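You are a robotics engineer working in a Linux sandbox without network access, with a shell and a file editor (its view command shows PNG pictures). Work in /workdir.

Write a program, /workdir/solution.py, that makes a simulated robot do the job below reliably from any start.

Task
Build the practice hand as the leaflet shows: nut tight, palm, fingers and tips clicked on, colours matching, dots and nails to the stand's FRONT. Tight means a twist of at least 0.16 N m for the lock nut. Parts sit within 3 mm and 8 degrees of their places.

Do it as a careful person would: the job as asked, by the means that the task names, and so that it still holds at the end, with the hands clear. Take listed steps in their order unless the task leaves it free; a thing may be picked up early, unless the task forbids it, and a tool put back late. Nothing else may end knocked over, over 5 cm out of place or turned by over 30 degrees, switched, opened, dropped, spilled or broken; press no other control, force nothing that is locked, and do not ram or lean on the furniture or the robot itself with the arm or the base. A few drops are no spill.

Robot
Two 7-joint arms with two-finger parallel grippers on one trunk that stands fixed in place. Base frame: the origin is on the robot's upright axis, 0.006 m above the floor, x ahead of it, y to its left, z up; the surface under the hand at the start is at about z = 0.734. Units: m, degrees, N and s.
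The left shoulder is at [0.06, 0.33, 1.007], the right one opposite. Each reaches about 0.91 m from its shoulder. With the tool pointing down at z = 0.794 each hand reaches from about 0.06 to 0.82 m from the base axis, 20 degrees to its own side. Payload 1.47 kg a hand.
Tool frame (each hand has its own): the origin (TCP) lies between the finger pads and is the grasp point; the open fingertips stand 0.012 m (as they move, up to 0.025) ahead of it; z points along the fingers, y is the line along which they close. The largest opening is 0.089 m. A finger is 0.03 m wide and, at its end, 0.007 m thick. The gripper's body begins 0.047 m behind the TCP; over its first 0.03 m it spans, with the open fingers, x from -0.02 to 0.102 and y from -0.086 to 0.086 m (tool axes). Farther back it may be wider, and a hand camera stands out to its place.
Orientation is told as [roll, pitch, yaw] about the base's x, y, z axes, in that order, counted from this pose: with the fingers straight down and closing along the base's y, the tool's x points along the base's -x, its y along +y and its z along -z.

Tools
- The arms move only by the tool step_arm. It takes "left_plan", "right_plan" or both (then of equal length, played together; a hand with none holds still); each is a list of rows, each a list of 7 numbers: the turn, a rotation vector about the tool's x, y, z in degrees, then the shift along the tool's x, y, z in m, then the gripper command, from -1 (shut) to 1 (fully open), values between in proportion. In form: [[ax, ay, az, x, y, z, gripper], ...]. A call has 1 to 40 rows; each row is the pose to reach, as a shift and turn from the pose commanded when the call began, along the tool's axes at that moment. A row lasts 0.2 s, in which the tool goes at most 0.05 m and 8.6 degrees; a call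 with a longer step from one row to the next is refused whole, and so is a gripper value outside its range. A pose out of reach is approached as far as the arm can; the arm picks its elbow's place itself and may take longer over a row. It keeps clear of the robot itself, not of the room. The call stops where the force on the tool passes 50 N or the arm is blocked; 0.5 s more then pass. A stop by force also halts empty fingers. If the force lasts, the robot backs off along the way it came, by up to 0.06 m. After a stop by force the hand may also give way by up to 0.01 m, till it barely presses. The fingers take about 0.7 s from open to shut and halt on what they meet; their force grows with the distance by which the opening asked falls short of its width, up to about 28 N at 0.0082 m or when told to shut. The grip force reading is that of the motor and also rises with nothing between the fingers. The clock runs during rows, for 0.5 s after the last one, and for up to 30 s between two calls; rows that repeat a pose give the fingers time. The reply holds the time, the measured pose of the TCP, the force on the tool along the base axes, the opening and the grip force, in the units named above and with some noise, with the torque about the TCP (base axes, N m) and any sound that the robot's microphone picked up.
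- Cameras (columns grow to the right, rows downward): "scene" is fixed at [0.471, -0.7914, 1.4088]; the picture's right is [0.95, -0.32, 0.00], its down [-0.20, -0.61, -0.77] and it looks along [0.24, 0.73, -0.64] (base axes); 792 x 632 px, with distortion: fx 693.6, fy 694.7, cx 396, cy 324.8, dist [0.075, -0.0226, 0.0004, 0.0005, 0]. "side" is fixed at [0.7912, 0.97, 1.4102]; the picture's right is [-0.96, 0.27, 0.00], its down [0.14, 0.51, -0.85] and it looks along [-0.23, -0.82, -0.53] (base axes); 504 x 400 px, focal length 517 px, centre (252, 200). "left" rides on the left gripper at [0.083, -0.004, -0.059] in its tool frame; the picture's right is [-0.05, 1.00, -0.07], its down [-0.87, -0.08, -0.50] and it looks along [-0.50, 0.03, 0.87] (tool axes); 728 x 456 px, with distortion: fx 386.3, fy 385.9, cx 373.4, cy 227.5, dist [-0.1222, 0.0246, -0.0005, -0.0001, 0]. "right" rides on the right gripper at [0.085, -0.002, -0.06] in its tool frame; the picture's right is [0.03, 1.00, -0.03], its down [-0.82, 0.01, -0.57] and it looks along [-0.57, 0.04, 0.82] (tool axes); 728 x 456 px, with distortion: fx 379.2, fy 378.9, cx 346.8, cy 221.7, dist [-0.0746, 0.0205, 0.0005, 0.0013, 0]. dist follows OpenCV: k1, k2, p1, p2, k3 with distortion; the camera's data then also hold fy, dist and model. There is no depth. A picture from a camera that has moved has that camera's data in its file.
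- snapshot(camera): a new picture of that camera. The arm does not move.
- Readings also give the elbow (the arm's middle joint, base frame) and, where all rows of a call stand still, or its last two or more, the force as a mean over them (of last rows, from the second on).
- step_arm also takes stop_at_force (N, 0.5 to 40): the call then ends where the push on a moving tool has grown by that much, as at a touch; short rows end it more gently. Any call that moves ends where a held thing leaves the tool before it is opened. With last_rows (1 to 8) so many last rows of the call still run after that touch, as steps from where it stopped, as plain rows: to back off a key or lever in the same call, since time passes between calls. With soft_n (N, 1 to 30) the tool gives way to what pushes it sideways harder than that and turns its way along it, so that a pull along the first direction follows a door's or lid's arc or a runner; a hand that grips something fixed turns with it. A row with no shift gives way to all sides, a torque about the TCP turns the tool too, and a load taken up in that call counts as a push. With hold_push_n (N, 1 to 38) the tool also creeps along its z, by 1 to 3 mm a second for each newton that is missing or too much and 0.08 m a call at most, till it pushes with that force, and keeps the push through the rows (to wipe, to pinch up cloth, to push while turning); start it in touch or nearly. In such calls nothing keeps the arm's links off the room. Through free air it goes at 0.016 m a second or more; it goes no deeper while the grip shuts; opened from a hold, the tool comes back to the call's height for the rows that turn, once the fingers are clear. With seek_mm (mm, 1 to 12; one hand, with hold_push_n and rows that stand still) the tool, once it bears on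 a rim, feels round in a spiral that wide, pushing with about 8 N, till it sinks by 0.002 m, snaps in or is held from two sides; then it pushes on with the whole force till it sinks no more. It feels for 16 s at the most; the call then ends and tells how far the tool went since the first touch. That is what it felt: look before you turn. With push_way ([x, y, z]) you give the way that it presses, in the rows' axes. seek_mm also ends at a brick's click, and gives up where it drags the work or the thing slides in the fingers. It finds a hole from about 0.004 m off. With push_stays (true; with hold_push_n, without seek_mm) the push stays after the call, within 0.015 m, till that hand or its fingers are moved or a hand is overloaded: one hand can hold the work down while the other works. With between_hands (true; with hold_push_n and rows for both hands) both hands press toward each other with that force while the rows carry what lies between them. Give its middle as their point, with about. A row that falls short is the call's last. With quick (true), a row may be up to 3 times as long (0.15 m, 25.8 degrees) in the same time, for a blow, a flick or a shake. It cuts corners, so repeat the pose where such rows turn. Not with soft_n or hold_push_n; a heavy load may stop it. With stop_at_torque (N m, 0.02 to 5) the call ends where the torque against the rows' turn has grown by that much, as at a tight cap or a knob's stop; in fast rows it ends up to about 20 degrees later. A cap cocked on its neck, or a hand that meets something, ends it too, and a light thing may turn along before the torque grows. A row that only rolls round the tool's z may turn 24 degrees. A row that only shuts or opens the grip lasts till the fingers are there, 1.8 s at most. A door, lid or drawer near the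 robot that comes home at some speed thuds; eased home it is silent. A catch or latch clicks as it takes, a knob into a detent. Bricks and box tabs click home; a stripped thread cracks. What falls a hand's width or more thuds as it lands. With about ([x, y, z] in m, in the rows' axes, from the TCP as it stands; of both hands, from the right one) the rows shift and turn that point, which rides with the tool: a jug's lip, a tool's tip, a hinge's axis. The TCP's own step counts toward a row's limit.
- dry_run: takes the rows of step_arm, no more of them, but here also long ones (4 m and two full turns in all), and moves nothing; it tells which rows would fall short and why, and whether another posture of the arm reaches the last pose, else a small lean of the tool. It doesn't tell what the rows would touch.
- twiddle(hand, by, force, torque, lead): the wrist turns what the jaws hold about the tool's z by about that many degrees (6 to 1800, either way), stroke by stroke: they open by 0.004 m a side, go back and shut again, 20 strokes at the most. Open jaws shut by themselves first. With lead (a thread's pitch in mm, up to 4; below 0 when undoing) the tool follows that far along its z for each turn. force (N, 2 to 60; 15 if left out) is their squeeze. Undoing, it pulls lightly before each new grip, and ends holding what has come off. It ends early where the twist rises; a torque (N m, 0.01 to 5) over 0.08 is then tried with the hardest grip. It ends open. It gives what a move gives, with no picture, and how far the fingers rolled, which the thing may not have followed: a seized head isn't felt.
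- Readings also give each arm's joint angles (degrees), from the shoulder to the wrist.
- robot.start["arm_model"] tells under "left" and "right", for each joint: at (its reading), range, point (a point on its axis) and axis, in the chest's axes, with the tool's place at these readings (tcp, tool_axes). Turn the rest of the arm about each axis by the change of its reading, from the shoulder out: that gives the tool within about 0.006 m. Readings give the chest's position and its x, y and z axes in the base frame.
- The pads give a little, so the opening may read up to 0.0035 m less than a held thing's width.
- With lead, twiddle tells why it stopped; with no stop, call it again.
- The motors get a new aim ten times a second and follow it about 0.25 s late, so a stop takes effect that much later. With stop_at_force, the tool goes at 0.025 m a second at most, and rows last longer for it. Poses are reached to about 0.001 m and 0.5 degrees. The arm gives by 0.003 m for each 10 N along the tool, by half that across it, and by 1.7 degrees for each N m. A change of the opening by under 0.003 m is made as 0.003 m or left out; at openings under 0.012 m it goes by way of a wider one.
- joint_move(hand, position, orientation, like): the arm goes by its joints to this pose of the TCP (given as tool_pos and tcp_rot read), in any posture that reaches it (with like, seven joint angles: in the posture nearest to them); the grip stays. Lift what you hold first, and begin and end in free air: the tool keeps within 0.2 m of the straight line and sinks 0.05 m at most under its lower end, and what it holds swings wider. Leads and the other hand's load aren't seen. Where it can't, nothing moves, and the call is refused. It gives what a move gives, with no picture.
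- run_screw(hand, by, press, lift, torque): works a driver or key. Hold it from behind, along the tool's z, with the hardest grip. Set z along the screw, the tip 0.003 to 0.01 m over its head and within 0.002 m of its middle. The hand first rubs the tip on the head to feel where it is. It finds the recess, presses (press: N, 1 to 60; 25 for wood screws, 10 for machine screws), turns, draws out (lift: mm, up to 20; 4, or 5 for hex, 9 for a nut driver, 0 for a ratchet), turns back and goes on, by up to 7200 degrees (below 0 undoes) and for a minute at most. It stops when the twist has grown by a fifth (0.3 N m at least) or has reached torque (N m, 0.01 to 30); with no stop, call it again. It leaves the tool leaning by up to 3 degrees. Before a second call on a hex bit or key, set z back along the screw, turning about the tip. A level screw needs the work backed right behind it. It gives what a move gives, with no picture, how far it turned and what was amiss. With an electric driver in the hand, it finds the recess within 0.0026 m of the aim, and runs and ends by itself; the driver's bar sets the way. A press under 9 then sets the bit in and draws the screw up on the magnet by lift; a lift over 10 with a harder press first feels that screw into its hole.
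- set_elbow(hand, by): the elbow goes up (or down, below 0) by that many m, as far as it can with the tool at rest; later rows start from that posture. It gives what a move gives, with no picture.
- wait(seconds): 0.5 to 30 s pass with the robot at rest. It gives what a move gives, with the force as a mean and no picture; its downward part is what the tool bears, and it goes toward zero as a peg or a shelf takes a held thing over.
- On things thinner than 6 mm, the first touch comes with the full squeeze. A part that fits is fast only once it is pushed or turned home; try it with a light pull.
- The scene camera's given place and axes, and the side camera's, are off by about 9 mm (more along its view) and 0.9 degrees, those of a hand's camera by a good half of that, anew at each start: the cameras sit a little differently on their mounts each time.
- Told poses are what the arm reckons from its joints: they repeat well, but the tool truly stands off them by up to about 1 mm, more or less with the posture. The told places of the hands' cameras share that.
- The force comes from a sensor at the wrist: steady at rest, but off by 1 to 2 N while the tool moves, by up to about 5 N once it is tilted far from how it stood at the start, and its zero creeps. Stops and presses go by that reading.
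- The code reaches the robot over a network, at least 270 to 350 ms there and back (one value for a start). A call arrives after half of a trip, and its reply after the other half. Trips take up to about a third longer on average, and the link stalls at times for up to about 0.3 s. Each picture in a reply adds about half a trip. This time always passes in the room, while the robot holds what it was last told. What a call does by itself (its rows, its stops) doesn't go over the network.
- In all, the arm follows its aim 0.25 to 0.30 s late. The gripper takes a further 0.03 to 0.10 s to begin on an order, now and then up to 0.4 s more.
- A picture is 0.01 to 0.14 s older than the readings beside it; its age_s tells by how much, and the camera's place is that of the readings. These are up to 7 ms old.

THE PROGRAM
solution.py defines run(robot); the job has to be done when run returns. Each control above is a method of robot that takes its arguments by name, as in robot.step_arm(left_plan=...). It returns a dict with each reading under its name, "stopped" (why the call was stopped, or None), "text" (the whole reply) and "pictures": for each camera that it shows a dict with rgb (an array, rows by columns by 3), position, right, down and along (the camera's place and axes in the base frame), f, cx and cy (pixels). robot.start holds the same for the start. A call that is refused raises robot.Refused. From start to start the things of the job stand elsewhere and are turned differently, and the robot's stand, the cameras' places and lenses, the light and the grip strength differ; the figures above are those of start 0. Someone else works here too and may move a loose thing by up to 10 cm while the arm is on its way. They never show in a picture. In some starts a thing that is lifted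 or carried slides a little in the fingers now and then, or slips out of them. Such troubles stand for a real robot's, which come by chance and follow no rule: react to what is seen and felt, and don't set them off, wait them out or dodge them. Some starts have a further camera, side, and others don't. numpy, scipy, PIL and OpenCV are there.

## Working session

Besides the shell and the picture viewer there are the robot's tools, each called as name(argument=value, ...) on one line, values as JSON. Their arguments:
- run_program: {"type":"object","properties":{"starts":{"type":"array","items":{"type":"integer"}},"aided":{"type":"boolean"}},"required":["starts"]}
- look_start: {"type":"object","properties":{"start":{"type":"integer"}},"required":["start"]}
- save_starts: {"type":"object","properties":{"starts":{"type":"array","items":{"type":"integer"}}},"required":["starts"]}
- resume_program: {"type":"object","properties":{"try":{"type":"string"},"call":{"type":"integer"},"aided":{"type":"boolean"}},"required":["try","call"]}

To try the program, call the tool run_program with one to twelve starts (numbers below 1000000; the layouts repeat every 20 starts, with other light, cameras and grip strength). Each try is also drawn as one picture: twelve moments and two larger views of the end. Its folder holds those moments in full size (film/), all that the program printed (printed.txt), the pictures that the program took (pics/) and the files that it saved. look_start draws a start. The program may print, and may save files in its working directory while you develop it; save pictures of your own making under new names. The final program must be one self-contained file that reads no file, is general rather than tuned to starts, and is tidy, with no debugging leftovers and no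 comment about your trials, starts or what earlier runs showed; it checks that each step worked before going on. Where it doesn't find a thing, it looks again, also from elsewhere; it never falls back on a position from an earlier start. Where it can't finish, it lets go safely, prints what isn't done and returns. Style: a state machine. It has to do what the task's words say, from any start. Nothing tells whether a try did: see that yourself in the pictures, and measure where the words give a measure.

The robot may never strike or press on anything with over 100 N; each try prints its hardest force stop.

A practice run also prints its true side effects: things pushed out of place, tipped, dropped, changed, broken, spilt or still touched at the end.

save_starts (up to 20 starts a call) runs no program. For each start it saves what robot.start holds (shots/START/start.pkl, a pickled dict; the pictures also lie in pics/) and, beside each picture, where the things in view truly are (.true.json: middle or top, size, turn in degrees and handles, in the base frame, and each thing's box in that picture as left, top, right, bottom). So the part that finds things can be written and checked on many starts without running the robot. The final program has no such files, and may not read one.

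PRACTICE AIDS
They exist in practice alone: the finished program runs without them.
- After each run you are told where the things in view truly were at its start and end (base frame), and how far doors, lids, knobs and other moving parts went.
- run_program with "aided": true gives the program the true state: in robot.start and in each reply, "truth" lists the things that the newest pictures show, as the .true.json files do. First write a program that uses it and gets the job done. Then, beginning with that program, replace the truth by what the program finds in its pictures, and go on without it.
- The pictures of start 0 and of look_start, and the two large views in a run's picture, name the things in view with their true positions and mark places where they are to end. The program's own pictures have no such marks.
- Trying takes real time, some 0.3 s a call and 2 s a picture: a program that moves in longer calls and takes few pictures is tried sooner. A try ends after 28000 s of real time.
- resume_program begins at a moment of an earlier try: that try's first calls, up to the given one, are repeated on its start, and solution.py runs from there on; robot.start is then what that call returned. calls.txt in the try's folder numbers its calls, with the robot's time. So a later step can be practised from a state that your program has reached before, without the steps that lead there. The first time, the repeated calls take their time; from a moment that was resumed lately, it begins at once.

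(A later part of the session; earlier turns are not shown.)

```bash
cd /workdir && cat src/n_eyes.py src/o_hands.py dev/logger.py dev/build.sh
```

```text
# ---------------------------------------------------------------- looking

# The views of one side of the table: how far out, the azimuth and slope of the sight line, and the camera's roll.
SURVEY = ((0.0, -15, 52, 0), (0.4, -70, 58, 0), (1.0, -10, 65, 0), (1.0, 0, 90, -70), (0.6, 75, 66, -100), (0.0, 0, 90, 40))
SIDE = {"left": 1, "right": -1}


class Eyes:
    """Takes the hand cameras to where they can see, and keeps what is known of the parts up to date."""

    def __init__(self, mover):
        self.mover, self.rig, self.bench = mover, mover.rig, mover.bench
        self.cameras = Cameras(mover.rig)

    def visit(self, hand, options):
        """Goes to the first of some postures that can be reached. Tells whether there was one."""
        for posture, _ in options:
            if posture is not None and (route := self.mover.route(hand, posture)):
                self.mover.travel(hand, posture, route)
                return True
        return False

    def snap(self, hand):
        self.rig.settle()
        return self.cameras.snap(hand)

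    def sweep(self, offset):
        """Views of the whole table from both hands."""
        views = []
        for hand, side in SIDE.items():
            self.mover.park(OTHER[hand])
            for out, azimuth, slope, roll in SURVEY:
                target = np.array([690, 90 + side * (60 + 270 * out), 750]) + offset
                outward = unit((target - self.rig.arms[hand].shoulder) * [1, 1, 0])
                ways = [unit(downward(side * azimuth, slope) + lean * outward) for lean in (0, 0.2, 0.5, 1)]
                rolls = side * roll + np.array([-15, 0, 15])
                if self.visit(hand, (self.mover.viewpoint(hand, target, way, 325 / -way[2], rolls) for way in ways)):
                    views.append(self.snap(hand))
        return views

    def survey(self, offset):
        """Finds the stand, if it is not known yet, and all loose parts."""
        views, calibration = self.sweep(offset), None
        if self.bench.board is None:
            calibration = Calibration(self.cameras, views)
            board = find_board(views)
            if board is None:
                raise Trouble("the stand is not to be seen")
            self.bench.board, = calibration.adjust([(BOARD, board)], (6, 4, 3, 2))
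            for hand in HANDS:
                self.cameras.greys[hand][:] = balance([view for view in views if view.hand == hand], self.bench.board)
        loose = [part for part in self.bench.parts if not part.fitted]
        for part in loose:
            part.pose = None
        Finder(self.bench, views).find(loose)
        if calibration:
            sure = [part for part in loose if part.pose is not None and self.match(part, views_of(views, part.centre)) > 0.5]
            self.bench.board, *poses = calibration.adjust([(BOARD, self.bench.board)] + [(p.shape, p.pose) for p in sure], (3, 2))
            for part, T in zip(sure, poses):
                part.pose = T

    def match(self, part, views):
        return quality(part.shape, part.pose, views, self.bench.things([part]))

    def close_views(self, target, distance):
        """Views of a place from two sides."""
        hand = min(HANDS, key=lambda h: norm(target - self.rig.arms[h].shoulder))
        self.mover.park(OTHER[hand])
        azimuth, views = heading(target - self.rig.arms[hand].shoulder), []
        for side in (1, -1):
            options = (self.mover.viewpoint(hand, target, downward(azimuth + side * turned, slope), distance * scale)
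                       for scale in (1, 1.3) for turned, slope in ((50, 48), (30, 48), (60, 65), (20, 65), (15, 35)))
            if self.visit(hand, (option for option in options if option[0] is not None and self.sees(hand, option[0], target))):
                views.append(self.snap(hand))
        return views

    def sees(self, hand, posture, target):
        """Whether no other thing hides a place from a hand's camera in a posture."""
        eye = (self.rig.arms[hand].forward(posture)[0] @ self.cameras.mounts[hand])[:3, 3]
        return not any(solid.crossed(apply(inv(T), [target]), apply(inv(T), eye), 6)[0]
                       for shape, T in self.bench.things() if shape.distance(apply(inv(T), [target])) > 7
                       for solid in shape.solids)

    def search(self, part):
        """Looks for a lost part all around the place where it was last seen."""
        place, part.last_seen = part.last_seen, None
        place[2] = self.bench.ground(place)
        Finder(self.bench, self.close_views(place, 320)).find([part])

    def inspect(self, part):
        """Looks closely where a part is thought to be. If another lies there, the two were mixed up."""
        place = part.centre
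        views = self.close_views(place, 160 + part.shape.radius)
        before = {p: p.pose for p in self.bench.parts if p is not part and part.parent and p.parent and not p.fitted}
        place[2] = self.bench.ground(place)
        part.lose()
        Finder(self.bench, views).assign([part, *before], [place])
        if part.pose is None:
            part.pose = next((T for p, T in before.items() if p.pose is not T), None)
            raise Trouble(f"the {part.name} is not where it seemed to be")

    def confirm(self, part, hand):
        """Makes sure that a part still lies before a hand, and corrects its pose."""
        views, others = [self.snap(hand)], self.bench.things([part])
        upright = part.pose[2, 2] > 0.9
        part.pose = refine(part.shape, part.pose, views, (0.5, 0.5, 4, 1, 1, 0.4) if upright else (4, 0.7, 3, 1, 1, 0.4), others,
                           (8, 5, 3, 2), pose(frame(Z, X if upright else part.pose[:3, 2])))
        if self.match(part, views) < 0.2:
            part.lose()
            raise Trouble(f"the {part.name} is no longer where it was")

    def sight_held(self, hand, views=None, tool=None):
        """Measures how a part sits in the jaws."""
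        hold, views = self.mover.holds[hand], views or [self.snap(hand)]
        tool, shape, others = self.rig.tool(hand) if tool is None else tool, hold.part.shape, self.bench.things()
        T = tool @ hold.pose
        axes = pose(frame(T[:3, 2], tool[:3, 1]))
        spread = (2, 1, 6 * shape.keyed, 0.3, 1.2, 1.2) if len(views) == 1 else (3, 2, 6 * shape.keyed, 1, 2, 2)
        fits = [refine(shape, T, views, spread, others, reaches, axes) for reaches in ((7, 5, 3, 2), (20, 14, 9, 5, 3, 2))]
        merits = np.array([quality(shape, fit, views, others) for fit in fits]) * (1, 0.9)
        hold.pose = inv(tool) @ fits[merits.argmax()]
        return merits.max()

    def watch(self, hand, part):
        """Brings a hand's camera before the stand, where it sees a part's seat."""
        target = apply(self.bench.seat(part), part.travel * Z)
        front = heading(self.bench.board[:3, 1])
        busy = self.rig.tool(OTHER[hand])
        own = target - apply(busy, self.cameras.mounts[OTHER[hand]][:3, 3])
        ways = [downward(front + azimuth, slope) for azimuth in range(-60, 61, 20) for slope in (12, 25)]
        ways.sort(key=lambda way: abs(way @ unit(own)) + 0.3 * SIDE[hand] * way[1] + 0.01 * abs(heading(way) - front))
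        return self.visit(hand, (self.mover.viewpoint(hand, target, way, distance, (-30, 0, 30, 180))
                                 for distance in (215, 260) for way in ways))

    def anchored(self, hand, part):
        """A view whose camera is placed by what it shows of the thing that a part goes on."""
        view, parent = self.snap(hand), part.parent
        shape, T = (parent.shape, parent.pose) if parent else (STAND, self.bench.board)
        others = [thing for thing in self.bench.things() if thing[0] is not shape]
        others += [(hold.part.shape, self.rig.tool(h) @ hold.pose) for h, hold in self.mover.holds.items() if hold]
        seen = refine(shape, T, [view], (0, 0, 0, 0.7, 0.7, 0.5), others, (8, 5, 3, 2))
        view.pose = T @ inv(seen) @ view.pose
        return view

    def aim(self, hand, watched):
        """The tool's pose that puts the part in a hand on its seat, as the cameras see the two."""
        hold = self.mover.holds[hand]
        views = [self.anchored(h, hold.part) for h in [hand, OTHER[hand]][:1 + watched]]
        tool = views[0].pose @ inv(self.cameras.mounts[hand])
        self.sight_held(hand, views, tool)
        return self.rig.tool(hand) @ inv(tool) @ self.mover.tool_for(hand, self.bench.seat(hold.part))

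    def misfit(self, part):
        """How a part that was put on stands off its seat, as a pose in the seat's axes."""
        views, others = [self.anchored(hand, part) for hand in HANDS], self.bench.things([part])
        part.pose = refine(part.shape, part.pose, views, (2, 2, 4 * part.shape.keyed, 1, 1, 2), others, (7, 5, 3, 2))
        if self.match(part, views) < 0.25:
            part.lose()
            raise Trouble(f"the {part.name} is not on its seat")
        return inv(self.bench.seat(part)) @ part.pose


# ---------------------------------------------------------------- handling

TOUCH, PUSH = 5.0, 36.0


class Hands:
    """Picks parts up, sets them down and puts them on."""

    def __init__(self, eyes):
        self.eyes, self.mover, self.rig, self.bench = eyes, eyes.mover, eyes.rig, eyes.bench

    def feel_to(self, hand, *goals, pace=5.0, force=TOUCH):
        """Moves on till the last goal or a touch. Returns how far short of the goal the tool is."""
        self.rig.glide(hand, *goals, pace=pace, stop_at_force=force)
        self.mover.check_hold(hand)
        return apart(self.rig.tool(hand), goals[-1])[0]

    def close_on(self, hand, part, T, grasp):
        """Goes in from before a part, which has the pose T, and grips it."""
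        goal = T @ grasp.pose
        before = goal @ shift((8 - grasp.back) * Z)
        if self.feel_to(hand, before, goal @ shift(-4 * Z)) < 3 and self.feel_to(hand, goal, pace=1.5) < 3:
            self.rig.jaws(hand, 0)
        width = self.rig.opening(hand)
        if not 0.85 * grasp.width - 3 < width < grasp.width + 2:
            self.rig.jaws(hand, grasp.width + PICK_SPARE)
            self.feel_to(hand, before)
            raise Trouble(f"the jaws missed the {part.name}")
        held = inv(self.rig.tool(hand)) @ T
        held = about(turn_onto(held[:3, :3] @ grasp.pose[:3, 1], Y), np.zeros(3)) @ held
        held[1, 3] -= (held @ grasp.pose)[1, 3]
        self.mover.holds[hand], part.pose = Hold(part, held, width), None

    def pick(self, part, move):
        hand = move.hand
        self.mover.park(OTHER[hand])
        self.rig.jaws(hand, move.grasp.width + PICK_SPARE)
        self.mover.travel(hand, move.posture)
        self.eyes.confirm(part, hand)
        self.close_on(hand, part, part.pose, move.grasp)
        self.rig.glide(hand, shift(40 * Z) @ self.rig.tool(hand), pace=10)
        self.mover.check_hold(hand)
        self.eyes.sight_held(hand)

    def release(self, hand):
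        """Lets go of a part and backs off. Returns the part's pose."""
        hold, tool = self.mover.holds[hand], self.rig.tool(hand)
        corners = apply(hold.pose, hold.part.shape.corners)
        self.rig.jaws(hand, hold.width + RELEASE_SPARE + 1)
        self.mover.holds[hand] = None
        self.rig.glide(hand, tool @ shift((corners[:, 2].min() - fingertip(hold.width) - 18) * Z), pace=8)
        return tool @ hold.pose

    def carry_over(self, hand, site):
        """Brings a part above a site."""
        goal = site.pose @ inv(self.mover.holds[hand].pose)
        posture = self.mover.posture(hand, shift(site.rise * Z) @ goal, goal)[0]
        if posture is None:
            raise Trouble("the part has turned in the jaws")
        self.mover.travel(hand, posture)
        self.eyes.sight_held(hand)

    def set_down(self, hand, site):
        part = self.mover.holds[hand].part
        self.carry_over(hand, site)
        goal = site.pose @ inv(self.mover.holds[hand].pose)
        if self.feel_to(hand, shift(25 * Z) @ goal, shift(4 * Z) @ goal) > 3:
            raise Trouble(f"something is under the {part.name}")
        self.feel_to(hand, shift(-2.5 * Z) @ goal, pace=0.6, force=2.5)
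        part.pose = self.release(hand)

    def withdraw(self, hand):
        """Lifts a hand clear of the work, and lays down what it holds."""
        hold, tool = self.mover.holds[hand], self.rig.tool(hand)
        near_stand = norm((tool - self.bench.board)[:2, 3]) < 130
        height = self.bench.summit() + 70 if near_stand and hold else self.bench.board[2, 3] + 130
        if tool[2, 3] < height - 5:
            self.feel_to(hand, shift((height - tool[2, 3]) * Z) @ tool, force=10)
        if hold:
            self.mover.park(OTHER[hand])
            self.set_down(hand, resting_site(self.mover, hand))

    def hand_over(self, plan):
        giver, taker, grasp = plan.move.hand, plan.takeover.hand, plan.takeover.grasp
        hold = self.mover.holds[giver]
        self.mover.travel(giver, plan.meeting)
        self.rig.jaws(taker, grasp.width + 2 * PICK_SPARE)
        self.mover.travel(taker, plan.takeover.posture)
        self.eyes.sight_held(giver, [self.eyes.snap(hand) for hand in HANDS])
        self.close_on(taker, hold.part, self.rig.tool(giver) @ hold.pose, grasp)
        self.release(giver)
        self.mover.park(giver)
        self.mover.check_hold(taker)

    def put_on(self, hand, site):
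        part = self.mover.holds[hand].part
        self.carry_over(hand, site)
        goal = self.mover.tool_for(hand, self.bench.seat(part))
        self.feel_to(hand, shift(site.rise * Z) @ goal, shift((part.travel + 6) * Z) @ goal)
        watched = self.eyes.watch(OTHER[hand], part)
        goal = self.eyes.aim(hand, watched)
        self.feel_to(hand, shift((part.travel + 3) * Z) @ goal, pace=2)
        goal = self.eyes.aim(hand, watched)
        self.feel_to(hand, shift((part.travel + 2) * Z) @ goal, pace=2)
        self.insert(hand, part, goal)

    def insert(self, hand, part, goal):
        for _ in range(3):
            self.feel_to(hand, shift(max(part.travel - 26, -2) * Z) @ goal, pace=1)
            left = self.rig.tool(hand)[2, 3] - goal[2, 3]
            if part.travel > 40 and left < part.travel - 25:
                self.feel_to(hand, shift(5 * Z) @ goal, force=10)
                self.feel_to(hand, shift(-4 * Z) @ goal, pace=1)
                break
            if left < 5 or part.shape is NUT and left < 15:
                break
            self.rig.play(hand, [WORLD] * 3, hold_push_n=10, seek_mm=3, push_way=(-goal[2, :3]).tolist())
            goal[:2, 3] = self.rig.tool(hand)[:2, 3]
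        if part.shape.keyed:
            self.rig.play(hand, [WORLD] * 10, hold_push_n=PUSH, push_way=(-goal[2, :3]).tolist())
        self.eyes.snap(OTHER[hand])
        part.pose = self.release(hand)

    def strokes(self, nut):
        """Ways to turn the nut at any height: the cost, the hand, its first posture, the tool's first pose and the turn."""
        seat, width = self.bench.seat(nut), np.ptp(nut.shape.corners[:, 0])
        for hand, tilt, span in itertools.product(HANDS, (-25, -15, -5, 5, 15, 25), (90, 150)):
            arm, R = self.rig.arms[hand], rot(1, tilt) @ TOOL_DOWN
            low_corner = R @ [-16 * np.sign(R[2, 0]), 0, fingertip(width)]
            tool = seat @ pose(R, 2 * Z - low_corner * [0.3, 0, 1])
            middle = min(range(0, 360, 5), key=lambda yaw: arm.stretch(about(rot(2, yaw), seat[:3, 3]) @ tool))
            arc = [about(rot(2, middle + yaw), seat[:3, 3]) @ tool for yaw in np.linspace(span, -span, 11) / 2]
            posture, cost = self.mover.posture(hand, arc[0] @ shift(-45 * Z), *arc)
            yield cost - span / 20 + max(max(map(arm.stretch, arc)) - 600, 0) / 15, hand, posture, arc[0], span

    def tighten(self, nut):
        _, hand, posture, start, span = min(self.strokes(nut), key=itemgetter(0))
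        axis, width = self.bench.seat(nut)[:3, 3], np.ptp(nut.shape.corners[:, 0])
        self.mover.park(OTHER[hand])
        self.rig.jaws(hand, width + PICK_SPARE)
        self.mover.travel(hand, posture)
        self.feel_to(hand, start)
        arc = [about(rot(2, -a), axis) @ shift(-a / 180 * Z) @ start for a in np.arange(0, span + 1, 7.5)]
        stops = 0
        for k in range(40):
            free = self.rig.torque(hand, axis)[2]
            self.rig.jaws(hand, 0)
            r = self.rig.glide(hand, *arc[1:], stop_at_torque=0.3)
            LOG('stroke', k, span, round(free, 2), round(self.rig.torque(hand, axis)[2], 2))
            done = round(apart(start, self.rig.tool(hand))[1] / 7.5)
            self.rig.jaws(hand, width + 8)
            self.rig.glide(hand, *arc[max(done - 1, 0)::-1])
            if k % 3 == 0 or r['stopped']:
                self.eyes.snap(hand); LOG(TRUE(nut, self.bench.seat(nut)))
            stops += done < 3
            if stops > 1: break
        self.rig.glide(hand, start @ shift(-45 * Z))



# ---- dev logging
import pickle as _pk, time as _tm, traceback as _tb
_L = open('log.txt', 'w'); _S = dict(n=0, views=0, truth={}); _C = open('calls.pkl', 'wb')
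np.set_printoptions(precision=1, suppress=True, linewidth=200)
def LOG(*a): print(*a, file=_L, flush=True)
_NAMES = {'collar': 'wrist collar', 'sleeve': 'wrist sleeve', 'nut': 'lock nut', 'palm': 'practice palm'}
for _d in DIGITS:
    _NAMES[_d.name + ' finger'] = 'practice thumb' if _d.name == 'thumb' else f'practice {_d.name} finger'; _NAMES[_d.name + ' tip'] = f'{_d.colour} nail fingertip'
def _call(self, control, _f=Rig.call, **a):
    _S['n'] += 1
    try: r = _f(self, control, **a)
    except Trouble as e: LOG(_S['n'], 'REFUSED', e); raise
    for t in r.get('truth') or []: _S['truth'][t['name']] = t
    if control != 'snapshot': _pk.dump((_S['n'], control, a, {k: x for k, x in r.items() if k not in ('pictures', 'truth')}), _C); _C.flush()
    if control == 'snapshot': _S['pic'] = r['pictures'][a['camera']]; return r
    if control == 'wait' and a['seconds'] == 0.5: return r
    h = a.get('hand') or ('left' if 'left_plan' in a else 'right')
    opts = {k: (np.round(v, 2).tolist() if isinstance(v, (list, float)) else v) for k, v in a.items() if k not in ('hand', 'position', 'orientation', 'like', 'left_plan', 'right_plan', 'push_way', 'about')}
    extra = {k: v for k, v in r.items() if not k.startswith(('left', 'right', 'chest', 'stopped ', 'stops so')) and k not in ('text', 'pictures', 'truth', 'time_s') and v}
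    if 'stopped' in extra: extra['stopped'] = extra['stopped'].split('; the commanded')[0].replace('the force on the tool changed by as much as was asked', 'touch').replace('stopped in ', '').replace(f' ({h} hand)', '')
    if control == 'joint_move' and abs(self.joints(h) - a['like']).max() > 8: extra['differs'] = (self.joints(h) - a['like']).round()
    LOG(f"  {_S['n']} t{r['time_s']:.0f} {control[:5]} {h[0]}", self.tool(h)[:3, 3], 'F', self.force(h), f"Tz{r[h + '_torque'][2]:.2f} w{self.opening(h):.1f}", opts or '', extra or '')
    return r
Rig.call = _call
def _snap(self, hand, _f=Cameras.snap):
    v = _f(self, hand); v.id = _S['n']; m = _S['mover']
    rec = dict(pic=dict(_S['pic'], rgb=cv2.imencode('.png', v.rgb)[1]), hand=hand, joints=v.joints, pose=v.pose, tool=v.tool, grey=v.grey.copy(), truth=dict(_S['truth']),
               tools={h: self.rig.tool(h) for h in HANDS}, openings={h: self.rig.opening(h) for h in HANDS}, board=m.bench.board,
               parts=[(p.pose, p.fitted) for p in m.bench.parts], holds={h: x and (x.part.name, x.pose, x.width) for h, x in m.holds.items()},
               mounts=dict(self.mounts), zeros={h: self.rig.arms[h].zeros for h in HANDS}, reading={k: x for k, x in self.rig.reading.items() if k not in ('pictures', 'text', 'truth')})
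    _pk.dump(rec, open(f"v{v.id:04d}.pkl", 'wb')); LOG(f'  {v.id} snap {hand}')
    return v
Cameras.snap = _snap
def _minit(self, *a, _f=Mover.__init__):
    _f(self, *a); _S['mover'] = self; _pk.dump(self.rig.robot.start, open('start.pkl', 'wb'))
Mover.__init__ = _minit
def TRUE(part, T):
    t = _S['truth'].get(_NAMES[part.name])
    if T is None: return 'None'
    s = f"{apply(T, part.shape.middle)} tilt {angle_between(T[:3, 2], Z):.1f} yaw {heading(T[:3, 0]):.1f}"
    return s + (f" | err {apply(T, part.shape.middle) - np.array(t['centre']) * 1e3} true tilt {t['tilt']} yaw {t['yaw']}" if t else '')
def _trace(cls, name, after=None):
    f = getattr(cls, name)
    def g(self, *a, **k):
        t = _tm.process_time()
        if not after: LOG(name, *[x.name if isinstance(x, Part) else x for x in a if isinstance(x, (str, Part))])
        try: r = f(self, *a, **k)
        except Trouble as e: LOG(f'{name} TROUBLE', e); raise
        if after: LOG(f'{name} ({_tm.process_time() - t:.0f}s)', after(self, r, *a))
        return r
    setattr(cls, name, g)
def _mv(m):
    G = m.grasp.pose
    return f"{m.hand} merit {m.grasp.merit:.2f} th{angle_between(G[:3,2],-Z)*np.sign(G[2,0]+1e-9):.0f} ph{wrap(heading(G[:3,1])-90):.0f} w{m.grasp.width:.1f} cost {m.cost:.1f} to {m.goal.pose[:3, 3]}"
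_trace(Planner, 'plan', lambda s, r: f"{s.part.name}: {_mv(r.move)} seats={r.seats} " + (_mv(r.takeover) if r.takeover else ''))
_trace(Eyes, 'inspect', lambda s, r, p: f"{p.name} {TRUE(p, p.pose)}")
_trace(Eyes, 'confirm', lambda s, r, p, h: f"{p.name} q{_S['q']:.2f} {TRUE(p, p.pose)}")
_trace(Eyes, 'sight_held', lambda s, r, h, *a: f"q{r:.2f} {TRUE(s.mover.holds[h].part, s.rig.tool(h) @ s.mover.holds[h].pose)} inhand {s.mover.holds[h].pose[:3, 3]}")
_trace(Eyes, 'aim', lambda s, r, h, *a: f"{r[:3, 3]} move {r[:3, 3] - s.rig.tool(h)[:3, 3]} turn {turn_of(r @ inv(s.rig.tool(h)))}")
_trace(Eyes, 'survey', lambda s, r, *a: f"board {s.bench.board[:3, 3]} {heading(s.bench.board[:3, 0]):.1f} missing {[p.name for p in s.bench.parts if p.pose is None]}")
_trace(Eyes, 'search', lambda s, r, p: f"{p.name} {TRUE(p, p.pose)}")
_trace(Eyes, 'misfit', lambda s, r, p: f"{p.name} q{_S['q']:.2f} {r[:3, 3]} {turn_of(r)} SEAT {TRUE(p, s.bench.seat(p))}")
for _n in ('withdraw', 'tighten', 'pick', 'set_down', 'hand_over', 'put_on', 'release'): _trace(Hands, _n)
def _match(self, *a, _f=Eyes.match):
    _S['q'] = _f(self, *a); return _S['q']
Eyes.match = _match
#!/bin/bash
# usage: build.sh [extra dev files appended after src]
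cd /workdir; cat src/*.py "$@" > solution.py; python -m py_compile solution.py && wc -l solution.py
```

```bash
cd /workdir && cat src/j_find.py src/k_parts_find.py dev/rp.py dev/p1.py dev/c1.py dev/ed.py
```

```text
# ---------------------------------------------------------------- finding the stand

def grid(xs, ys, z=0.0):
    return np.stack(np.meshgrid(xs, ys, [z]), -1)[:, :, 0].astype(float)


def colours_at(view, points):
    """The colours that a view has at points, and which of them it really shows."""
    pixels = view.project(points)
    at = np.clip(pixels, 0, view.size - 1).astype(int)
    return view.sample(pixels), view.inside(pixels) & view.free[at[..., 1], at[..., 0]]


def dark_discs(views):
    """Likely places of the stand's foot: a dull dark disc within a duller, brighter ring."""
    radius = norm(grid(*[np.arange(-100, 101, 5)] * 2))
    masks = [m.astype(np.float32) / m.sum() for m in ((radius > 30) & (radius < 57), (radius > 68) & (radius < 95))]
    places = np.array([grid(np.arange(350, 1050, 5), np.arange(-600, 700, 5), z) for z in range(730, 795, 8)])
    total, count = np.zeros(places.shape[:3]), np.full(places.shape[:3], 2.0)
    for view, (k, level) in itertools.product(views, enumerate(places)):
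        colours, shown = colours_at(view, level)
        light = np.log(colours + 0.05)
        disc, around = (cv2.filter2D(np.dstack([value * shown, shown]), -1, mask)
                        for value, mask in zip((light.max(-1), np.minimum(light.min(-1), 0.2)), masks))
        weight = np.minimum(disc[..., 1], around[..., 1]) > 0.7
        total[k] += weight * (around[..., 0] / (around[..., 1] + 1e-3) - disc[..., 0] / (disc[..., 1] + 1e-3))
        count[k] += weight
    merit = total / count
    peaks = merit == ndimage.maximum_filter(merit, (19, 21, 21))
    return places[peaks][np.argsort(-merit[peaks])[:4]] - 9 * Z


def board_yaw(views, foot):
    """The turn at which the board's rim best follows the pictures, with the word FRONT ahead of the rod."""
    xs, ys = np.arange(-360, 361, 30), np.arange(-110, 131, 30)
    rim = np.array([np.r_[box(xs, np.add(BOARD_Y, (-d, d)), (0,)), box(np.add(BOARD_X, (-d, d)), ys, (0,))] for d in (-9, 9)])
    yaws = np.arange(-180, 180, 0.5)
    merit, word = np.zeros(len(yaws)), np.zeros(len(yaws))
    for view in views:
        colours, shown = colours_at(view, foot + np.einsum("aij,bkj->abki", rot(2, yaws), rim))
        merit += (np.minimum(norm((colours[:, 0] - colours[:, 1]) @ CONTRAST), 0.3) * shown.all(1)).sum(1)
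        colours, shown = colours_at(view, foot + box(range(-18, 19), (-48, -45, -42), (18.5,)) @ rot(2, -yaws))
        word += abs(np.diff(colours[..., 1].reshape(len(yaws), -1, 3), axis=1)).mean((1, 2)) * shown.all(1)
    return yaws[np.argmax(merit * (word >= np.roll(word, len(yaws) // 2)))]


def find_board(views):
    """The pose of the board, with its origin under the stand's rod, or None."""
    for foot in dark_discs(views):
        T = refine(STAND, shift(foot), views, (0, 0, 0, 9, 9, 9), reaches=(12, 8, 5))
        T = pose(rot(2, board_yaw(views, T[:3, 3])), T[:3, 3])
        T = refine(BOARD, T, views, (0, 0, 2, 5, 5, 5), reaches=(8, 5, 3, 2, 2))
        if min(support(BOARD, T, views), support(STAND, T, views)) > 0.35:
            return T
    return None


# ---------------------------------------------------------------- finding the parts

WORK_X, WORK_Y = (-440, 510), (-185, 215)
GOOD_FIT = 0.3
STRESS = {"skin": 1, "brass": 1, "black": 1, "white": 1.5, "hole": 1.5}


def balance(views, board):
    """The board's grey as one camera sees it."""
    places = apply(board, grid(range(-370, 371, 10), range(-115, 136, 10)))
    return np.median(np.vstack([np.multiply(colours[shown], view.grey) for view in views
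                                for colours, shown in [colours_at(view, places)]]), 0)


def plainness(view, board):
    """How much each pixel looks like the bare board or table that lies behind it, from 0 to 1."""
    if "plain" not in view.maps:
        around = apply(board, np.r_[box(range(-400, 480, 8), (-160, -150, 170, 185), (-8,)), box((410, 440, 470), range(-150, 180, 8), (-8,))])
        colours, shown = colours_at(view, around)
        red, green, blue = np.log(np.median(colours[shown], 0) + 0.05) if shown.sum() > 8 else np.zeros(3)
        on_board = np.zeros(view.rgb.shape[:2], np.uint8)
        pixels = view.project(grid(np.linspace(*BOARD_X, 40), np.linspace(*BOARD_Y, 15)), board)
        for cell in np.stack([pixels[:-1, :-1], pixels[1:, :-1], pixels[1:, 1:], pixels[:-1, 1:]], 2).reshape(-1, 4, 2):
            if view.inside(cell, -150).all():
                cv2.fillConvexPoly(on_board, cell.astype(np.int32), 1)
        table = (within(norm(view.tones[..., :2] - [red - green, blue - green]), 0, 0.04, 0.08)
                 * within(view.tones[..., 2] - red, -9, 0.1, 0.25))
        grey = within(norm(view.tones[..., :2]), 0, 0.04, 0.05) * within(view.tones[..., 2], -0.2, 0.15, 0.15)
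        view.maps["plain"] = np.where(cv2.erode(on_board, None), grey, np.maximum(table, grey)).astype(np.float16)
    return view.maps["plain"]


def spot_pixels(shape, colour, poses, view):
    """Where a shape's spots of one colour show in a view for each pose, and the area that each shows."""
    points, normals, seen = shape.spots[colour]
    R, p = poses[:, :3, :3], poses[:, None, :3, 3]
    eye = unit(((view.pose[:3, 3] - p) @ R)[:, 0] - shape.middle)
    areas = np.maximum(eye @ normals.T - 0.15 * norm(normals), 0) * seen[(eye @ BEARINGS.T).argmax(1)]
    return view.project(points @ R.transpose(0, 2, 1) + p), areas


def agreement(shape, T, views, others=()):
    """For each colour of a shape: the area that the views show in this colour, and the area that they should."""
    tally = {colour: np.zeros(2) for colour in shape.spots}
    for view, colour in itertools.product(views, shape.spots):
        (pixels,), (areas,) = spot_pixels(shape, colour, T[None], view)
        shown = view.shows(apply(T, shape.spots[colour][0]), others)
        u, v = pixels[shown].round().astype(int).T
        areas = areas[shown] * (view.focal[0] / norm(T[:3, 3] - view.pose[:3, 3])) ** 2
        tally[colour] += areas @ view.likeness(colour)[v, u], areas.sum()
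    return tally


def quality(shape, T, views, others=()):
    """How well a shape in a pose matches the edges and the colours of the views, from 0 to 1."""
    right, due = np.array(list(agreement(shape, T, views, others).values())).T
    weight = due / (due + 0.04 * due.sum() + 1)
    return support(shape, T, views, others) * (weight @ (right / (due + 1))) / (weight.sum() + 1e-6)


def views_of(views, point, most=5):
    """The nearest of the views that show a point."""
    shown = [view for view in views if view.shows(point[None], margin=3)[0] and view.inside(view.project(point), 12)]
    return sorted(shown, key=lambda view: norm(view.pose[:3, 3] - point))[:most]


class Finder:
    """Looks for parts that rest on the board or the table, in a set of views."""

    def __init__(self, bench, views):
        self.bench, self.views = bench, views
        self.things, self.maps = [], {}

    def evidence(self, view, colour):
        """What each pixel says for (up to 1) or against (down to -1) something new of a colour."""
        if (view, colour) not in self.maps:
            like, plain = view.likeness(colour).astype(np.float32), plainness(view, self.bench.board).astype(np.float32)
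            evidence = like * (1 - 0.95 * plain) - (1 - like) * (0.4 + 0.4 * plain)
            evidence[view.covered(self.things, 1) > 0] = -0.05
            evidence[~view.free] = evidence[[0, -1]] = evidence[:, [0, -1]] = 0
            self.maps[view, colour] = evidence
        return self.maps[view, colour]

    def lookup(self, view, colour, pixels):
        u, v = (np.clip(pixels[..., k] + 0.5, 0, view.size[k] - 1).astype(np.int32) for k in (0, 1))
        return self.evidence(view, colour)[v, u]

    def clues(self, colour, heights, blur, most):
        """The places on the ground over which the views agree on seeing a colour."""
        places = apply(self.bench.board, grid(np.arange(*WORK_X, 2), np.arange(*WORK_Y, 2)))
        places[..., 2] = self.bench.ground(places)
        merit = np.full(places.shape[:2], -1.0)
        for height in heights:
            total, count = 0, 0.7
            for view in self.views:
                said = self.lookup(view, colour, view.project(places + height * Z))
                weight = (said != 0) * np.minimum((350 / norm(places - view.pose[:3, 3])) ** 3, 1.5)
                total, count = total + weight * np.maximum(said, -0.15), count + weight
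            merit = np.maximum(merit, ndimage.gaussian_filter(total / count, blur / 2))
        peaks = (merit == ndimage.maximum_filter(merit, 11 + int(blur))) & (merit > 0.06)
        return list(places[peaks][np.argsort(-merit[peaks])[:most]])

    def guesses(self, shape, place):
        """Unlike resting poses near a place, each with the area that speaks for it and that area's share."""
        yaws = np.arange(0, 360, 15)
        turns = np.vstack([rot(2, yaws if shape.keyed or tilt == 90 else [0]) @ rot(0, tilt) @ rot(2, roll)
                           for tilt, roll in shape.rests])
        poses = pose(turns, place - turns @ shape.middle * [1, 1, 0] - (turns[:, 2] @ shape.corners.T).min(1)[:, None] * Z)
        steps = grid(*[np.linspace(-1, 1, 9)] * 2).reshape(-1, 3)
        steps = steps[norm(steps) < 1.1] * (9 + 0.25 * shape.radius)
        merit, ideal = np.zeros((len(poses), len(steps))), np.ones(len(poses))
        views = views_of(self.views, place + 10 * Z, 4)
        for view, colour in itertools.product(views, shape.spots):
            pixels, areas = spot_pixels(shape, colour, poses, view)
            which, spot = np.nonzero(areas)
            moves = (view.project(place + steps + 10 * Z) - view.project(place + 10 * Z)).astype(np.float32)
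            said = self.lookup(view, colour, pixels[which, spot, None].astype(np.float32) + moves)
            shares = csr_matrix((areas[which, spot], (which, np.arange(len(which)))), (len(poses), len(which)))
            merit += STRESS.get(colour, 4) / len(views) * (shares @ said)
            ideal += STRESS.get(colour, 4) / len(views) * (shares @ (said[:, len(steps) // 2] != 0))
        poses[:, :3, 3] += steps[merit.argmax(1)]
        merit, kept = merit.max(1), []
        share = merit / ideal
        for k in np.argsort(-merit / np.sqrt(ideal)):
            alike = (poses[k, :3, :3] * poses[kept, :3, :3]).sum(1)[:, 0 if shape is PALM else 2:].min(1)
            if (alike < (0.3 if share.max() > 0.5 else 0.8)).all():
                kept.append(k)
        return [(merit[k], share[k], poses[k]) for k in kept]

    def leanings(self, shape, T):
        """A guess as it is and, where it lies across the board's edge, also leaning on that."""
        yield T
        corners = apply(T, shape.corners)
        ground = self.bench.ground(corners)
        if np.ptp(ground) > 0:
            slope = np.linalg.lstsq(corners[:, :2] - corners[:, :2].mean(0), ground - ground.mean())[0]
            T = about(turn_onto(Z, np.r_[-unit(slope) * min(norm(slope), 0.25), 1]), corners.mean(0)) @ T
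            corners = apply(T, shape.corners)
        gap = (corners[:, 2] - self.bench.ground(corners)).min()
        if np.ptp(ground) > 0 or abs(gap) > 2:
            yield shift(-gap * Z) @ T

    def polish(self, shape, T):
        """A guess fitted to the edges, and its quality."""
        views = views_of(self.views, apply(T, shape.middle))
        spread, reach = (7, 7, 12, 4, 4, 3), 2 + shape.radius // 6
        T = refine(shape, T, views[:3], spread, self.things, (reach, 1 + reach // 2))
        if quality(shape, T, views[:3], self.things) < 0.5 * GOOD_FIT:
            return 0, T
        T = refine(shape, T, views, spread, self.things, (4, 3, 2))
        return quality(shape, T, views, self.things), T

    def places_for(self, parts):
        shape = parts[0].shape
        if parts[0].parent is None:
            return self.clues(shape.solids[0].colour, (10,) if shape.height < 20 else (20, 40), 12, 4)
        places = self.clues("skin", (9,), 4, len(parts) + 4)
        for part in parts:
            for solid in part.shape.solids:
                if solid.colour not in STRESS:
                    places += [p for p in self.clues(solid.colour, (3, 9, 15), 1.5, 2)
                               if all(norm(p - known) > 17 for known in places)]
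        return places

    def assign(self, parts, places=None):
        """Gives each of some similar parts the pose that suits it best, no two in one place."""
        self.things, self.maps = self.bench.things(), {}
        heaps, table = [], {}
        for place in places or self.places_for(parts):
            guesses = [self.guesses(part.shape, place) for part in parts]
            top_merit, top_share = np.max([guess[:2] for found in guesses for guess in found], 0)
            for row, (part, found) in enumerate(zip(parts, guesses)):
                for merit, share, guess in found:
                    if merit < 0.4 * top_merit or share < max(0.72 * top_share - 0.05, 0.03):
                        continue
                    fit, T = max((self.polish(part.shape, T) for T in self.leanings(part.shape, guess)), key=itemgetter(0))
                    centre = apply(T, part.shape.middle)[:2]
                    heap = next((k for k, known in enumerate(heaps) if norm(known - centre) < 15), len(heaps))
                    if fit > table.get((row, heap), (GOOD_FIT,))[0]:
                        heaps[heap:heap + 1], table[row, heap] = [centre], (fit, T)
        fits = np.array([[table.get((row, heap), (0,))[0] for heap in range(len(heaps))] for row in range(len(parts))])
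        for row, heap in zip(*linear_sum_assignment(-fits ** 2)):
            if fits[row, heap]:
                parts[row].pose = table[row, heap][1]

    def find(self, parts):
        """Finds what it can of the parts, the large ones first."""
        for shape in (PALM, SLEEVE, COLLAR, NUT):
            for part in parts:
                if part.shape is shape:
                    self.assign([part])
        small = [part for part in parts if part.parent]
        if small:
            self.assign(small)


from data import *
class Stub(Replay):
    def __init__(s,run):
        n=int(run.split('start')[1]);f=run+'/start.pkl'
        s.start=pickle.load(open(f if os.path.exists(f) else f'/workdir/shots/{n}/start.pkl','rb'))
def rdir(run): return run if '/' in run else '/workdir/runs/%03d_start%s'%(int(run.split('_')[0]),run.split('_')[1])
def rec(run,k): return pickle.load(open(f'{rdir(run)}/v{k:04d}.pkl','rb'))
def ids(run): return sorted(int(f[-8:-4]) for f in glob.glob(rdir(run)+'/v0*.pkl')+glob.glob(rdir(run)+'/v1*.pkl')+glob.glob(rdir(run)+'/v2*.pkl'))
def getview(run,k):
    r=rec(run,k);v=View(dict(r['pic'],rgb=cv2.imdecode(r['pic']['rgb'],1)),r['hand'],r['joints']);v.pose,v.tool,v.grey=r['pose'],r['tool'],r['grey']
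    v.blockers=[(gripper_shape(round(r['openings'][h]),h!=v.hand),r['tools'][h]) for h in HANDS];v.rec=r;v.id=k
    return v
def state(run,k):
    r=rec(run,k);rig=Rig(Stub(rdir(run)));kit=make_kit();bench=Bench(kit);mover=Mover(rig,bench);eyes=Eyes(mover)
    rig.reading=r['reading'];bench.board=r['board'];eyes.cameras.mounts=r['mounts'];K={p.name:p for p in kit}
    for h in HANDS:
        rig.arms[h].zeros=r['zeros'][h];x=r['holds'][h];mover.holds[h]=x and Hold(K[x[0]],*x[1:])
    for p,(T,f) in zip(kit,r['parts']): p.pose,p.fitted=T,f
    return eyes,K,{n:r['truth'].get(m) for n,m in NAMES.items()}
def M(ims,cols,labels=None): mont(ims,cols,'/workdir/v/m.png',labels=labels)
from data import *
def desc(m,T):
    G=m.grasp.pose;W=T@G
    return f"{m.hand[0]} m{m.grasp.merit:.2f} th{angle_between(G[:3,2],-Z)*np.sign(G[2,0]+1e-9):.0f} ph{wrap(heading(G[:3,1])-90):.0f} c{m.cost:.1f}"
for run in RUNS:
    n=int(run.split('start')[1])
    if len(sys.argv)>1 and str(n) not in sys.argv[1:]: continue
    kit=make_kit();rig=Rig(Replay(n));bench=Bench(kit);bench.board=pickle.load(open(f'cal{n}.pkl','rb'))[2];mover=Mover(rig,bench)
    rig.reading=dict(rig.reading)
    for h in HANDS: rig.reading[h+'_joint angles']=mover.homes[h]
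    for p,T in zip(kit,pickle.load(open(f'found{n}.pkl','rb'))): p.pose=T
    print('==',n,bench.board[:3,3].round())
    for p in kit:
        s=''
        if p.pose is not None:
          s=f'{p.name} {p.centre[:2].round()} t{angle_between(p.pose[:3,2],Z):.0f}:'
          for k in range(4):
            t=time.time()
            try: plan=Planner(mover,p).plan()
            except Trouble as e: s+=' FAIL';break
            s+=f' [{desc(plan.move,p.pose)} {time.time()-t:.0f}s]'
            if plan.takeover: s+=' HO '+desc(plan.takeover,p.pose)
            if plan.seats or plan.takeover: break
            p.pose=plan.move.goal.pose
          print(s,flush=True)
        p.pose=bench.seat(p);p.fitted=True
from rp import *
def calls(run):
    f=open(rdir(run)+'/calls.pkl','rb')
    while True:
        try: yield pickle.load(f)
        except EOFError: return
def told(r,h): return pose(Rotation.from_euler('xyz',r[h+'_tcp_rot'],degrees=True).as_matrix()@TOOL_DOWN,np.array(r[h+'_tool_pos'])*1e3)
if __name__=='__main__':
  cmd={}
  for n,c,a,r in calls(sys.argv[1]):
    if c=='joint_move': h=a['hand'];cmd[h]=told({h+'_tcp_rot':a['orientation'],h+'_tool_pos':a['position']},h);d=''
    elif c=='step_arm':
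        h='left' if 'left_plan' in a else 'right';row=np.array(a[h+'_plan'][-1]);d=cmd[h][:3,:3]@row[3:6]*1e3;cmd[h]=cmd[h]@pose(turn(row[:3]),row[3:6]*1e3)
    if int(sys.argv[2])<n<int(sys.argv[3]): print(n,c[:4],h[0],told(r,h)[:3,3]-cmd[h][:3,3],turn_of(told(r,h)@inv(cmd[h])),d,bool(r['stopped']))
def sub(f,a,b,n=1):
    f='/workdir/'+f;s=open(f).read(); assert a in s,(f,a); open(f,'w').write(s.replace(a,b,n))
```

```bash
cd /workdir && ls runs/010_start2 | grep -v '^v0' ; ls runs; grep -v '^  ' runs/010_start2/log.txt | grep -v stroke | cut -c1-170 | tail -150 | head -110
```

```text
calls.pkl
calls.txt
film
film.png
log.txt
pics
printed.txt
solution.py
start.pkl
v1002.pkl
v1005.pkl
v1009.pkl
v1013.pkl
v1017.pkl
v1020.pkl
v1024.pkl
v1028.pkl
v1031.pkl
v1035.pkl
v1039.pkl
v1043.pkl
v1047.pkl
v1050.pkl
v1054.pkl
v1058.pkl
v1062.pkl
v1065.pkl
v1069.pkl
v1073.pkl
v1076.pkl
v1080.pkl
v1084.pkl
v1087.pkl
v1090.pkl
v1093.pkl
v1097.pkl
v1101.pkl
v1105.pkl
v1108.pkl
v1112.pkl
v1116.pkl
v1119.pkl
v1123.pkl
v1127.pkl
v1130.pkl
v1133.pkl
v1136.pkl
v1140.pkl
v1144.pkl
v1148.pkl
v1151.pkl
v1155.pkl
v1159.pkl
v1162.pkl
v1166.pkl
v1170.pkl
v1173.pkl
v1176.pkl
v1179.pkl
v1183.pkl
v1187.pkl
v1191.pkl
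v1194.pkl
v1198.pkl
v1201.pkl
v1205.pkl
v1210.pkl
v1214.pkl
v1217.pkl
v1221.pkl
v1224.pkl
v1228.pkl
002_start0
003_start0
004_start0
006_start20
006_start21
006_start26
007_start10
007_start11
007_start12
007_start14
007_start17
007_start2
007_start3
007_start4
007_start5
007_start7
007_start8
007_start9
008_start0
008_start2
008_start7
009_start2
009_start3
009_start7
010_start2
010_start3
010_start7
misfit (0s) ring finger q0.39 [-0.3  0.1  2. ] [ 0.3  2.  -0.8] SEAT [673.2 204.4 956.5] tilt 0.0 yaw -84.7 | err [-0.8  3.4 -2.5] true tilt 0 yaw -88.0
inspect (1s) little finger [686.9 362.6 769.2] tilt 0.0 yaw -23.1 | err [ 0.9 -0.4  0.2] true tilt 0 yaw -24.0
plan (1s) little finger: left merit 1.04 th25 ph-180 w14.9 cost -3.0 to [671.1 227.3 927.5] seats=True 
pick little finger
confirm (0s) little finger q0.86 [686.6 362.8 769.3] tilt 0.2 yaw -22.8 | err [ 0.6 -0.2  0.3] true tilt 0 yaw -24.0
sight_held (0s) q0.68 [686.4 363.3 809.2] tilt 0.5 yaw -22.3 | err [ 0.4 -0.7  0.2] true tilt 0 yaw -24.0 inhand [-2.4  0.4 36. ]
put_on left
put_on TROUBLE the little finger slipped out of the jaws
withdraw left
withdraw right
search TROUBLE the left arm was stopped: stopped (left hand): the held thing left the tool; the commanded pose is now the measured one
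withdraw left
withdraw right
survey (12s) board [674.3 193.  747.5] -84.7 missing []
inspect (1s) little finger [762.9 338.3 755.1] tilt 92.5 yaw -105.5 | err [0.9 0.3 0.1] true tilt 93 yaw -86.0
plan (2s) little finger: left merit 1.01 th90 ph0 w14.9 cost 0.5 to [562.4 272.9 747.5] seats=False 
pick little finger
confirm (0s) little finger q0.60 [762.3 338.  755.2] tilt 92.5 yaw -96.7 | err [ 0.3 -0.   0.2] true tilt 93 yaw -86.0
sight_held (0s) q0.41 [762.4 337.9 795.5] tilt 92.4 yaw -89.2 | err [-0.6 -0.1  0.5] true tilt 93 yaw -85.0 inhand [-20.5   0.4  22.4]
set_down left
sight_held (0s) q0.58 [562.6 273.1 809.2] tilt 0.7 yaw -178.7 | err [-0.4 -0.9  1.2] true tilt 1 yaw 171.0 inhand [-20.2   0.   22.2]
set_down TROUBLE something is under the little finger
withdraw right
withdraw left
set_down left
563 REFUSED joint_move was refused: it found no way there; nothing moved
set_down TROUBLE joint_move was refused: it found no way there; nothing moved
withdraw TROUBLE joint_move was refused: it found no way there; nothing moved
withdraw right
withdraw left
set_down left
sight_held (0s) q0.37 [596.8 306.3 794.7] tilt 89.8 yaw 0.2 | err [-0.2 -0.7  0.7] true tilt 91 yaw -1.0 inhand [-20.4   0.2  22.5]
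release left
inspect (1s) little finger [598.2 306.9 755.3] tilt 90.9 yaw -1.6 | err [ 0.2 -0.1  0.3] true tilt 92 yaw -1.0
plan (4s) little finger: left merit 1.03 th90 ph30 w15.2 cost -1.8 to [552.5 292.  747.5] seats=False 
pick little finger
confirm (0s) little finger q0.78 [598.2 306.5 755.5] tilt 91.1 yaw -1.1 | err [ 0.2 -0.5  0.5] true tilt 92 yaw -1.0
sight_held (0s) q0.30 [597.5 306.1 796.1] tilt 90.9 yaw -0.6 | err [ 0.5 -0.9  0.1] true tilt 92 yaw -1.0 inhand [-21.6  -0.1  22.7]
set_down left
591 REFUSED joint_move was refused: it found no way there; nothing moved
set_down TROUBLE joint_move was refused: it found no way there; nothing moved
withdraw right
withdraw left
set_down left
sight_held (0s) q0.39 [606.5 306.9 795.5] tilt 90.3 yaw -40.4 | err [-0.5 -1.1  0.5] true tilt 91 yaw -41.0 inhand [-21.7   0.   22.8]
release left
inspect (1s) little finger [606.8 306.7 755.3] tilt 93.6 yaw -49.4 | err [-0.2 -0.3  0.3] true tilt 93 yaw -43.0
plan (2s) little finger: left merit 0.88 th85 ph20 w14.9 cost -0.9 to [564.2 253.  747.5] seats=False 
pick little finger
confirm (0s) little finger q0.75 [606.6 306.4 755.4] tilt 93.5 yaw -47.5 | err [-0.4 -0.6  0.4] true tilt 93 yaw -43.0
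sight_held (0s) q0.53 [606.4 306.5 796. ] tilt 92.6 yaw -44.0 | err [-0.6 -0.5 -0. ] true tilt 93 yaw -42.0 inhand [-21.2  -0.2  23.7]
set_down left
617 REFUSED joint_move was refused: it found no way there; nothing moved
set_down TROUBLE joint_move was refused: it found no way there; nothing moved
withdraw right
withdraw left
set_down left
sight_held (0s) q0.36 [587.7 285.7 795.5] tilt 88.5 yaw 2.2 | err [ 0.7 -0.3  0.5] true tilt 89 yaw 1.0 inhand [-21.6   0.   24. ]
release left
inspect (1s) little finger [588.7 285.3 755.1] tilt 92.4 yaw -0.4 | err [0.7 0.3 0.1] true tilt 93 yaw -3.0
plan (2s) little finger: left merit 1.21 th90 ph90 w16.0 cost -2.8 to [562.4 272.9 747.5] seats=False 
pick little finger
confirm (0s) little finger q0.75 [588.6 285.6 755.1] tilt 92.5 yaw -0.6 | err [0.6 0.6 0.1] true tilt 93 yaw -3.0
sight_held (0s) q0.28 [588.  285.8 795.3] tilt 92.8 yaw -0.0 | err [-0.  -0.2  0.3] true tilt 93 yaw -1.0 inhand [-21.7  -0.2  22.2]
set_down left
644 REFUSED joint_move was refused: it found no way there; nothing moved
set_down TROUBLE joint_move was refused: it found no way there; nothing moved
withdraw right
withdraw left
set_down left
sight_held (0s) q0.33 [583.7 335.8 795.5] tilt 90.6 yaw -0.5 | err [ 0.7 -0.2 -0.5] true tilt 90 yaw 0.0 inhand [-22.   -0.3  21.4]
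release left
inspect (1s) little finger [585.  334.9 755.6] tilt 90.5 yaw 1.3 | err [ 0.  -0.1  0.6] true tilt 92 yaw 1.0
plan (3s) little finger: left merit 1.08 th90 ph80 w15.9 cost -2.2 to [552.5 292.  747.5] seats=False 
pick little finger
confirm (0s) little finger q0.78 [585.  334.6 755.6] tilt 90.7 yaw 1.5 | err [-0.  -0.4  0.6] true tilt 92 yaw 1.0
sight_held (0s) q0.38 [584.1 334.  795.9] tilt 91.7 yaw 0.8 | err [ 0.1 -1.   0.9] true tilt 92 yaw 0.0 inhand [-21.5  -0.2  21.3]
set_down left
sight_held (0s) q0.48 [552.  292.1 809.1] tilt 0.3 yaw 119.1 | err [0.  0.1 1.1] true tilt 1 yaw 138.0 inhand [-21.3  -0.2  21.3]
release left
plan (1s) little finger: left merit 1.23 th-20 ph0 w14.9 cost -3.5 to [671.1 227.3 927.5] seats=True 
pick little finger
confirm (0s) little finger q0.72 [553.  291.5 769.4] tilt 0.1 yaw 120.3 | err [ 1.  -0.5  0.4] true tilt 0 yaw 134.0
sight_held (0s) q0.12 [552.  292.4 809.7] tilt 1.2 yaw 125.1 | err [-0.  -0.6  0.7] true tilt 2 yaw 131.0 inhand [ 0.5 -0.  36. ]
put_on left
sight_held (0s) q0.12 [ 670.9  227.3 1028.8] tilt 0.5 yaw -80.0 | err [-0.1  0.3 -0.2] true tilt 1 yaw -79.0 inhand [ 0.6  0.  36.2]
sight_held (0s) q0.15 [670.5 226.5 967.1] tilt 1.5 yaw -86.1 | err [ 0.5 -0.5  0.1] true tilt 1 yaw -84.0 inhand [ 0.2  0.1 36.3]
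aim (0s) [672.4 240.4 961.5] move [  1.7   1.5 -18.4] turn [-1.2  1.   1.4]
sight_held (0s) q0.14 [672.  227.4 964.5] tilt 0.2 yaw -85.5 | err [ 0.  -0.6  0.5] true tilt 1 yaw -82.0 inhand [ 0.1 -0.1 36.4]
aim (0s) [672.3 241.  962. ] move [  0.    0.7 -15.1] turn [-0.2 -0.   0.8]
release left
misfit (0s) little finger q0.35 [ 0.6  5.4 -0.8] [ 0.3 -0.4 -1.3] SEAT [671.1 227.3 949. ] tilt 0.0 yaw -84.7 | err [-1.9  1.3 -2. ] true tilt 0 yaw -86.0
inspect (1s) thumb tip [695.2  17.2 756.7] tilt 86.8 yaw 78.7 | err [ 1.2 -0.8 -0.3] true tilt 87 yaw 79.0
plan (7s) thumb tip: left merit 0.81 th90 ph90 w19.3 cost 1.0 to [538.6 441.4 747.5] seats=False 
pick thumb tip
confirm (0s) thumb tip q0.87 [694.8  17.5 756.9] tilt 87.0 yaw 78.9 | err [ 0.8 -0.5 -0.1] true tilt 87 yaw 79.0
sight_held (0s) q0.39 [694.8  18.6 796.9] tilt 87.7 yaw 78.7 | err [-0.2 -0.4 -0.1] true tilt 87 yaw 78.0 inhand [-20.1  -0.3  18.1]
set_down left
732 REFUSED joint_move was refused: it found no way there; nothing moved
set_down TROUBLE joint_move was refused: it found no way there; nothing moved
withdraw right
withdraw left
set_down left
sight_held (0s) q0.66 [584.5 275.2 797.3] tilt 87.6 yaw 119.7 | err [0.5 0.2 0.3] true tilt 86 yaw 120.0 inhand [-20.4  -0.1  17.9]
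release left
inspect (1s) thumb tip [585.3 275.3 756.8] tilt 87.1 yaw 119.7 | err [ 0.3 -0.7 -0.2] true tilt 87 yaw 120.0
plan (4s) thumb tip: left merit 0.74 th80 ph90 w19.3 cost -0.2 to [551.6 302.  747.5] seats=False 
pick thumb tip
confirm (0s) thumb tip q0.83 [585.3 275.3 756.8] tilt 87.3 yaw 120.2 | err [ 0.3 -0.7 -0.2] true tilt 87 yaw 120.0
sight_held (0s) q0.56 [585.1 274.8 797.1] tilt 87.9 yaw 120.4 | err [ 0.1 -0.2  0.1] true tilt 87 yaw 121.0 inhand [-18.6  -0.3  23.9]
```

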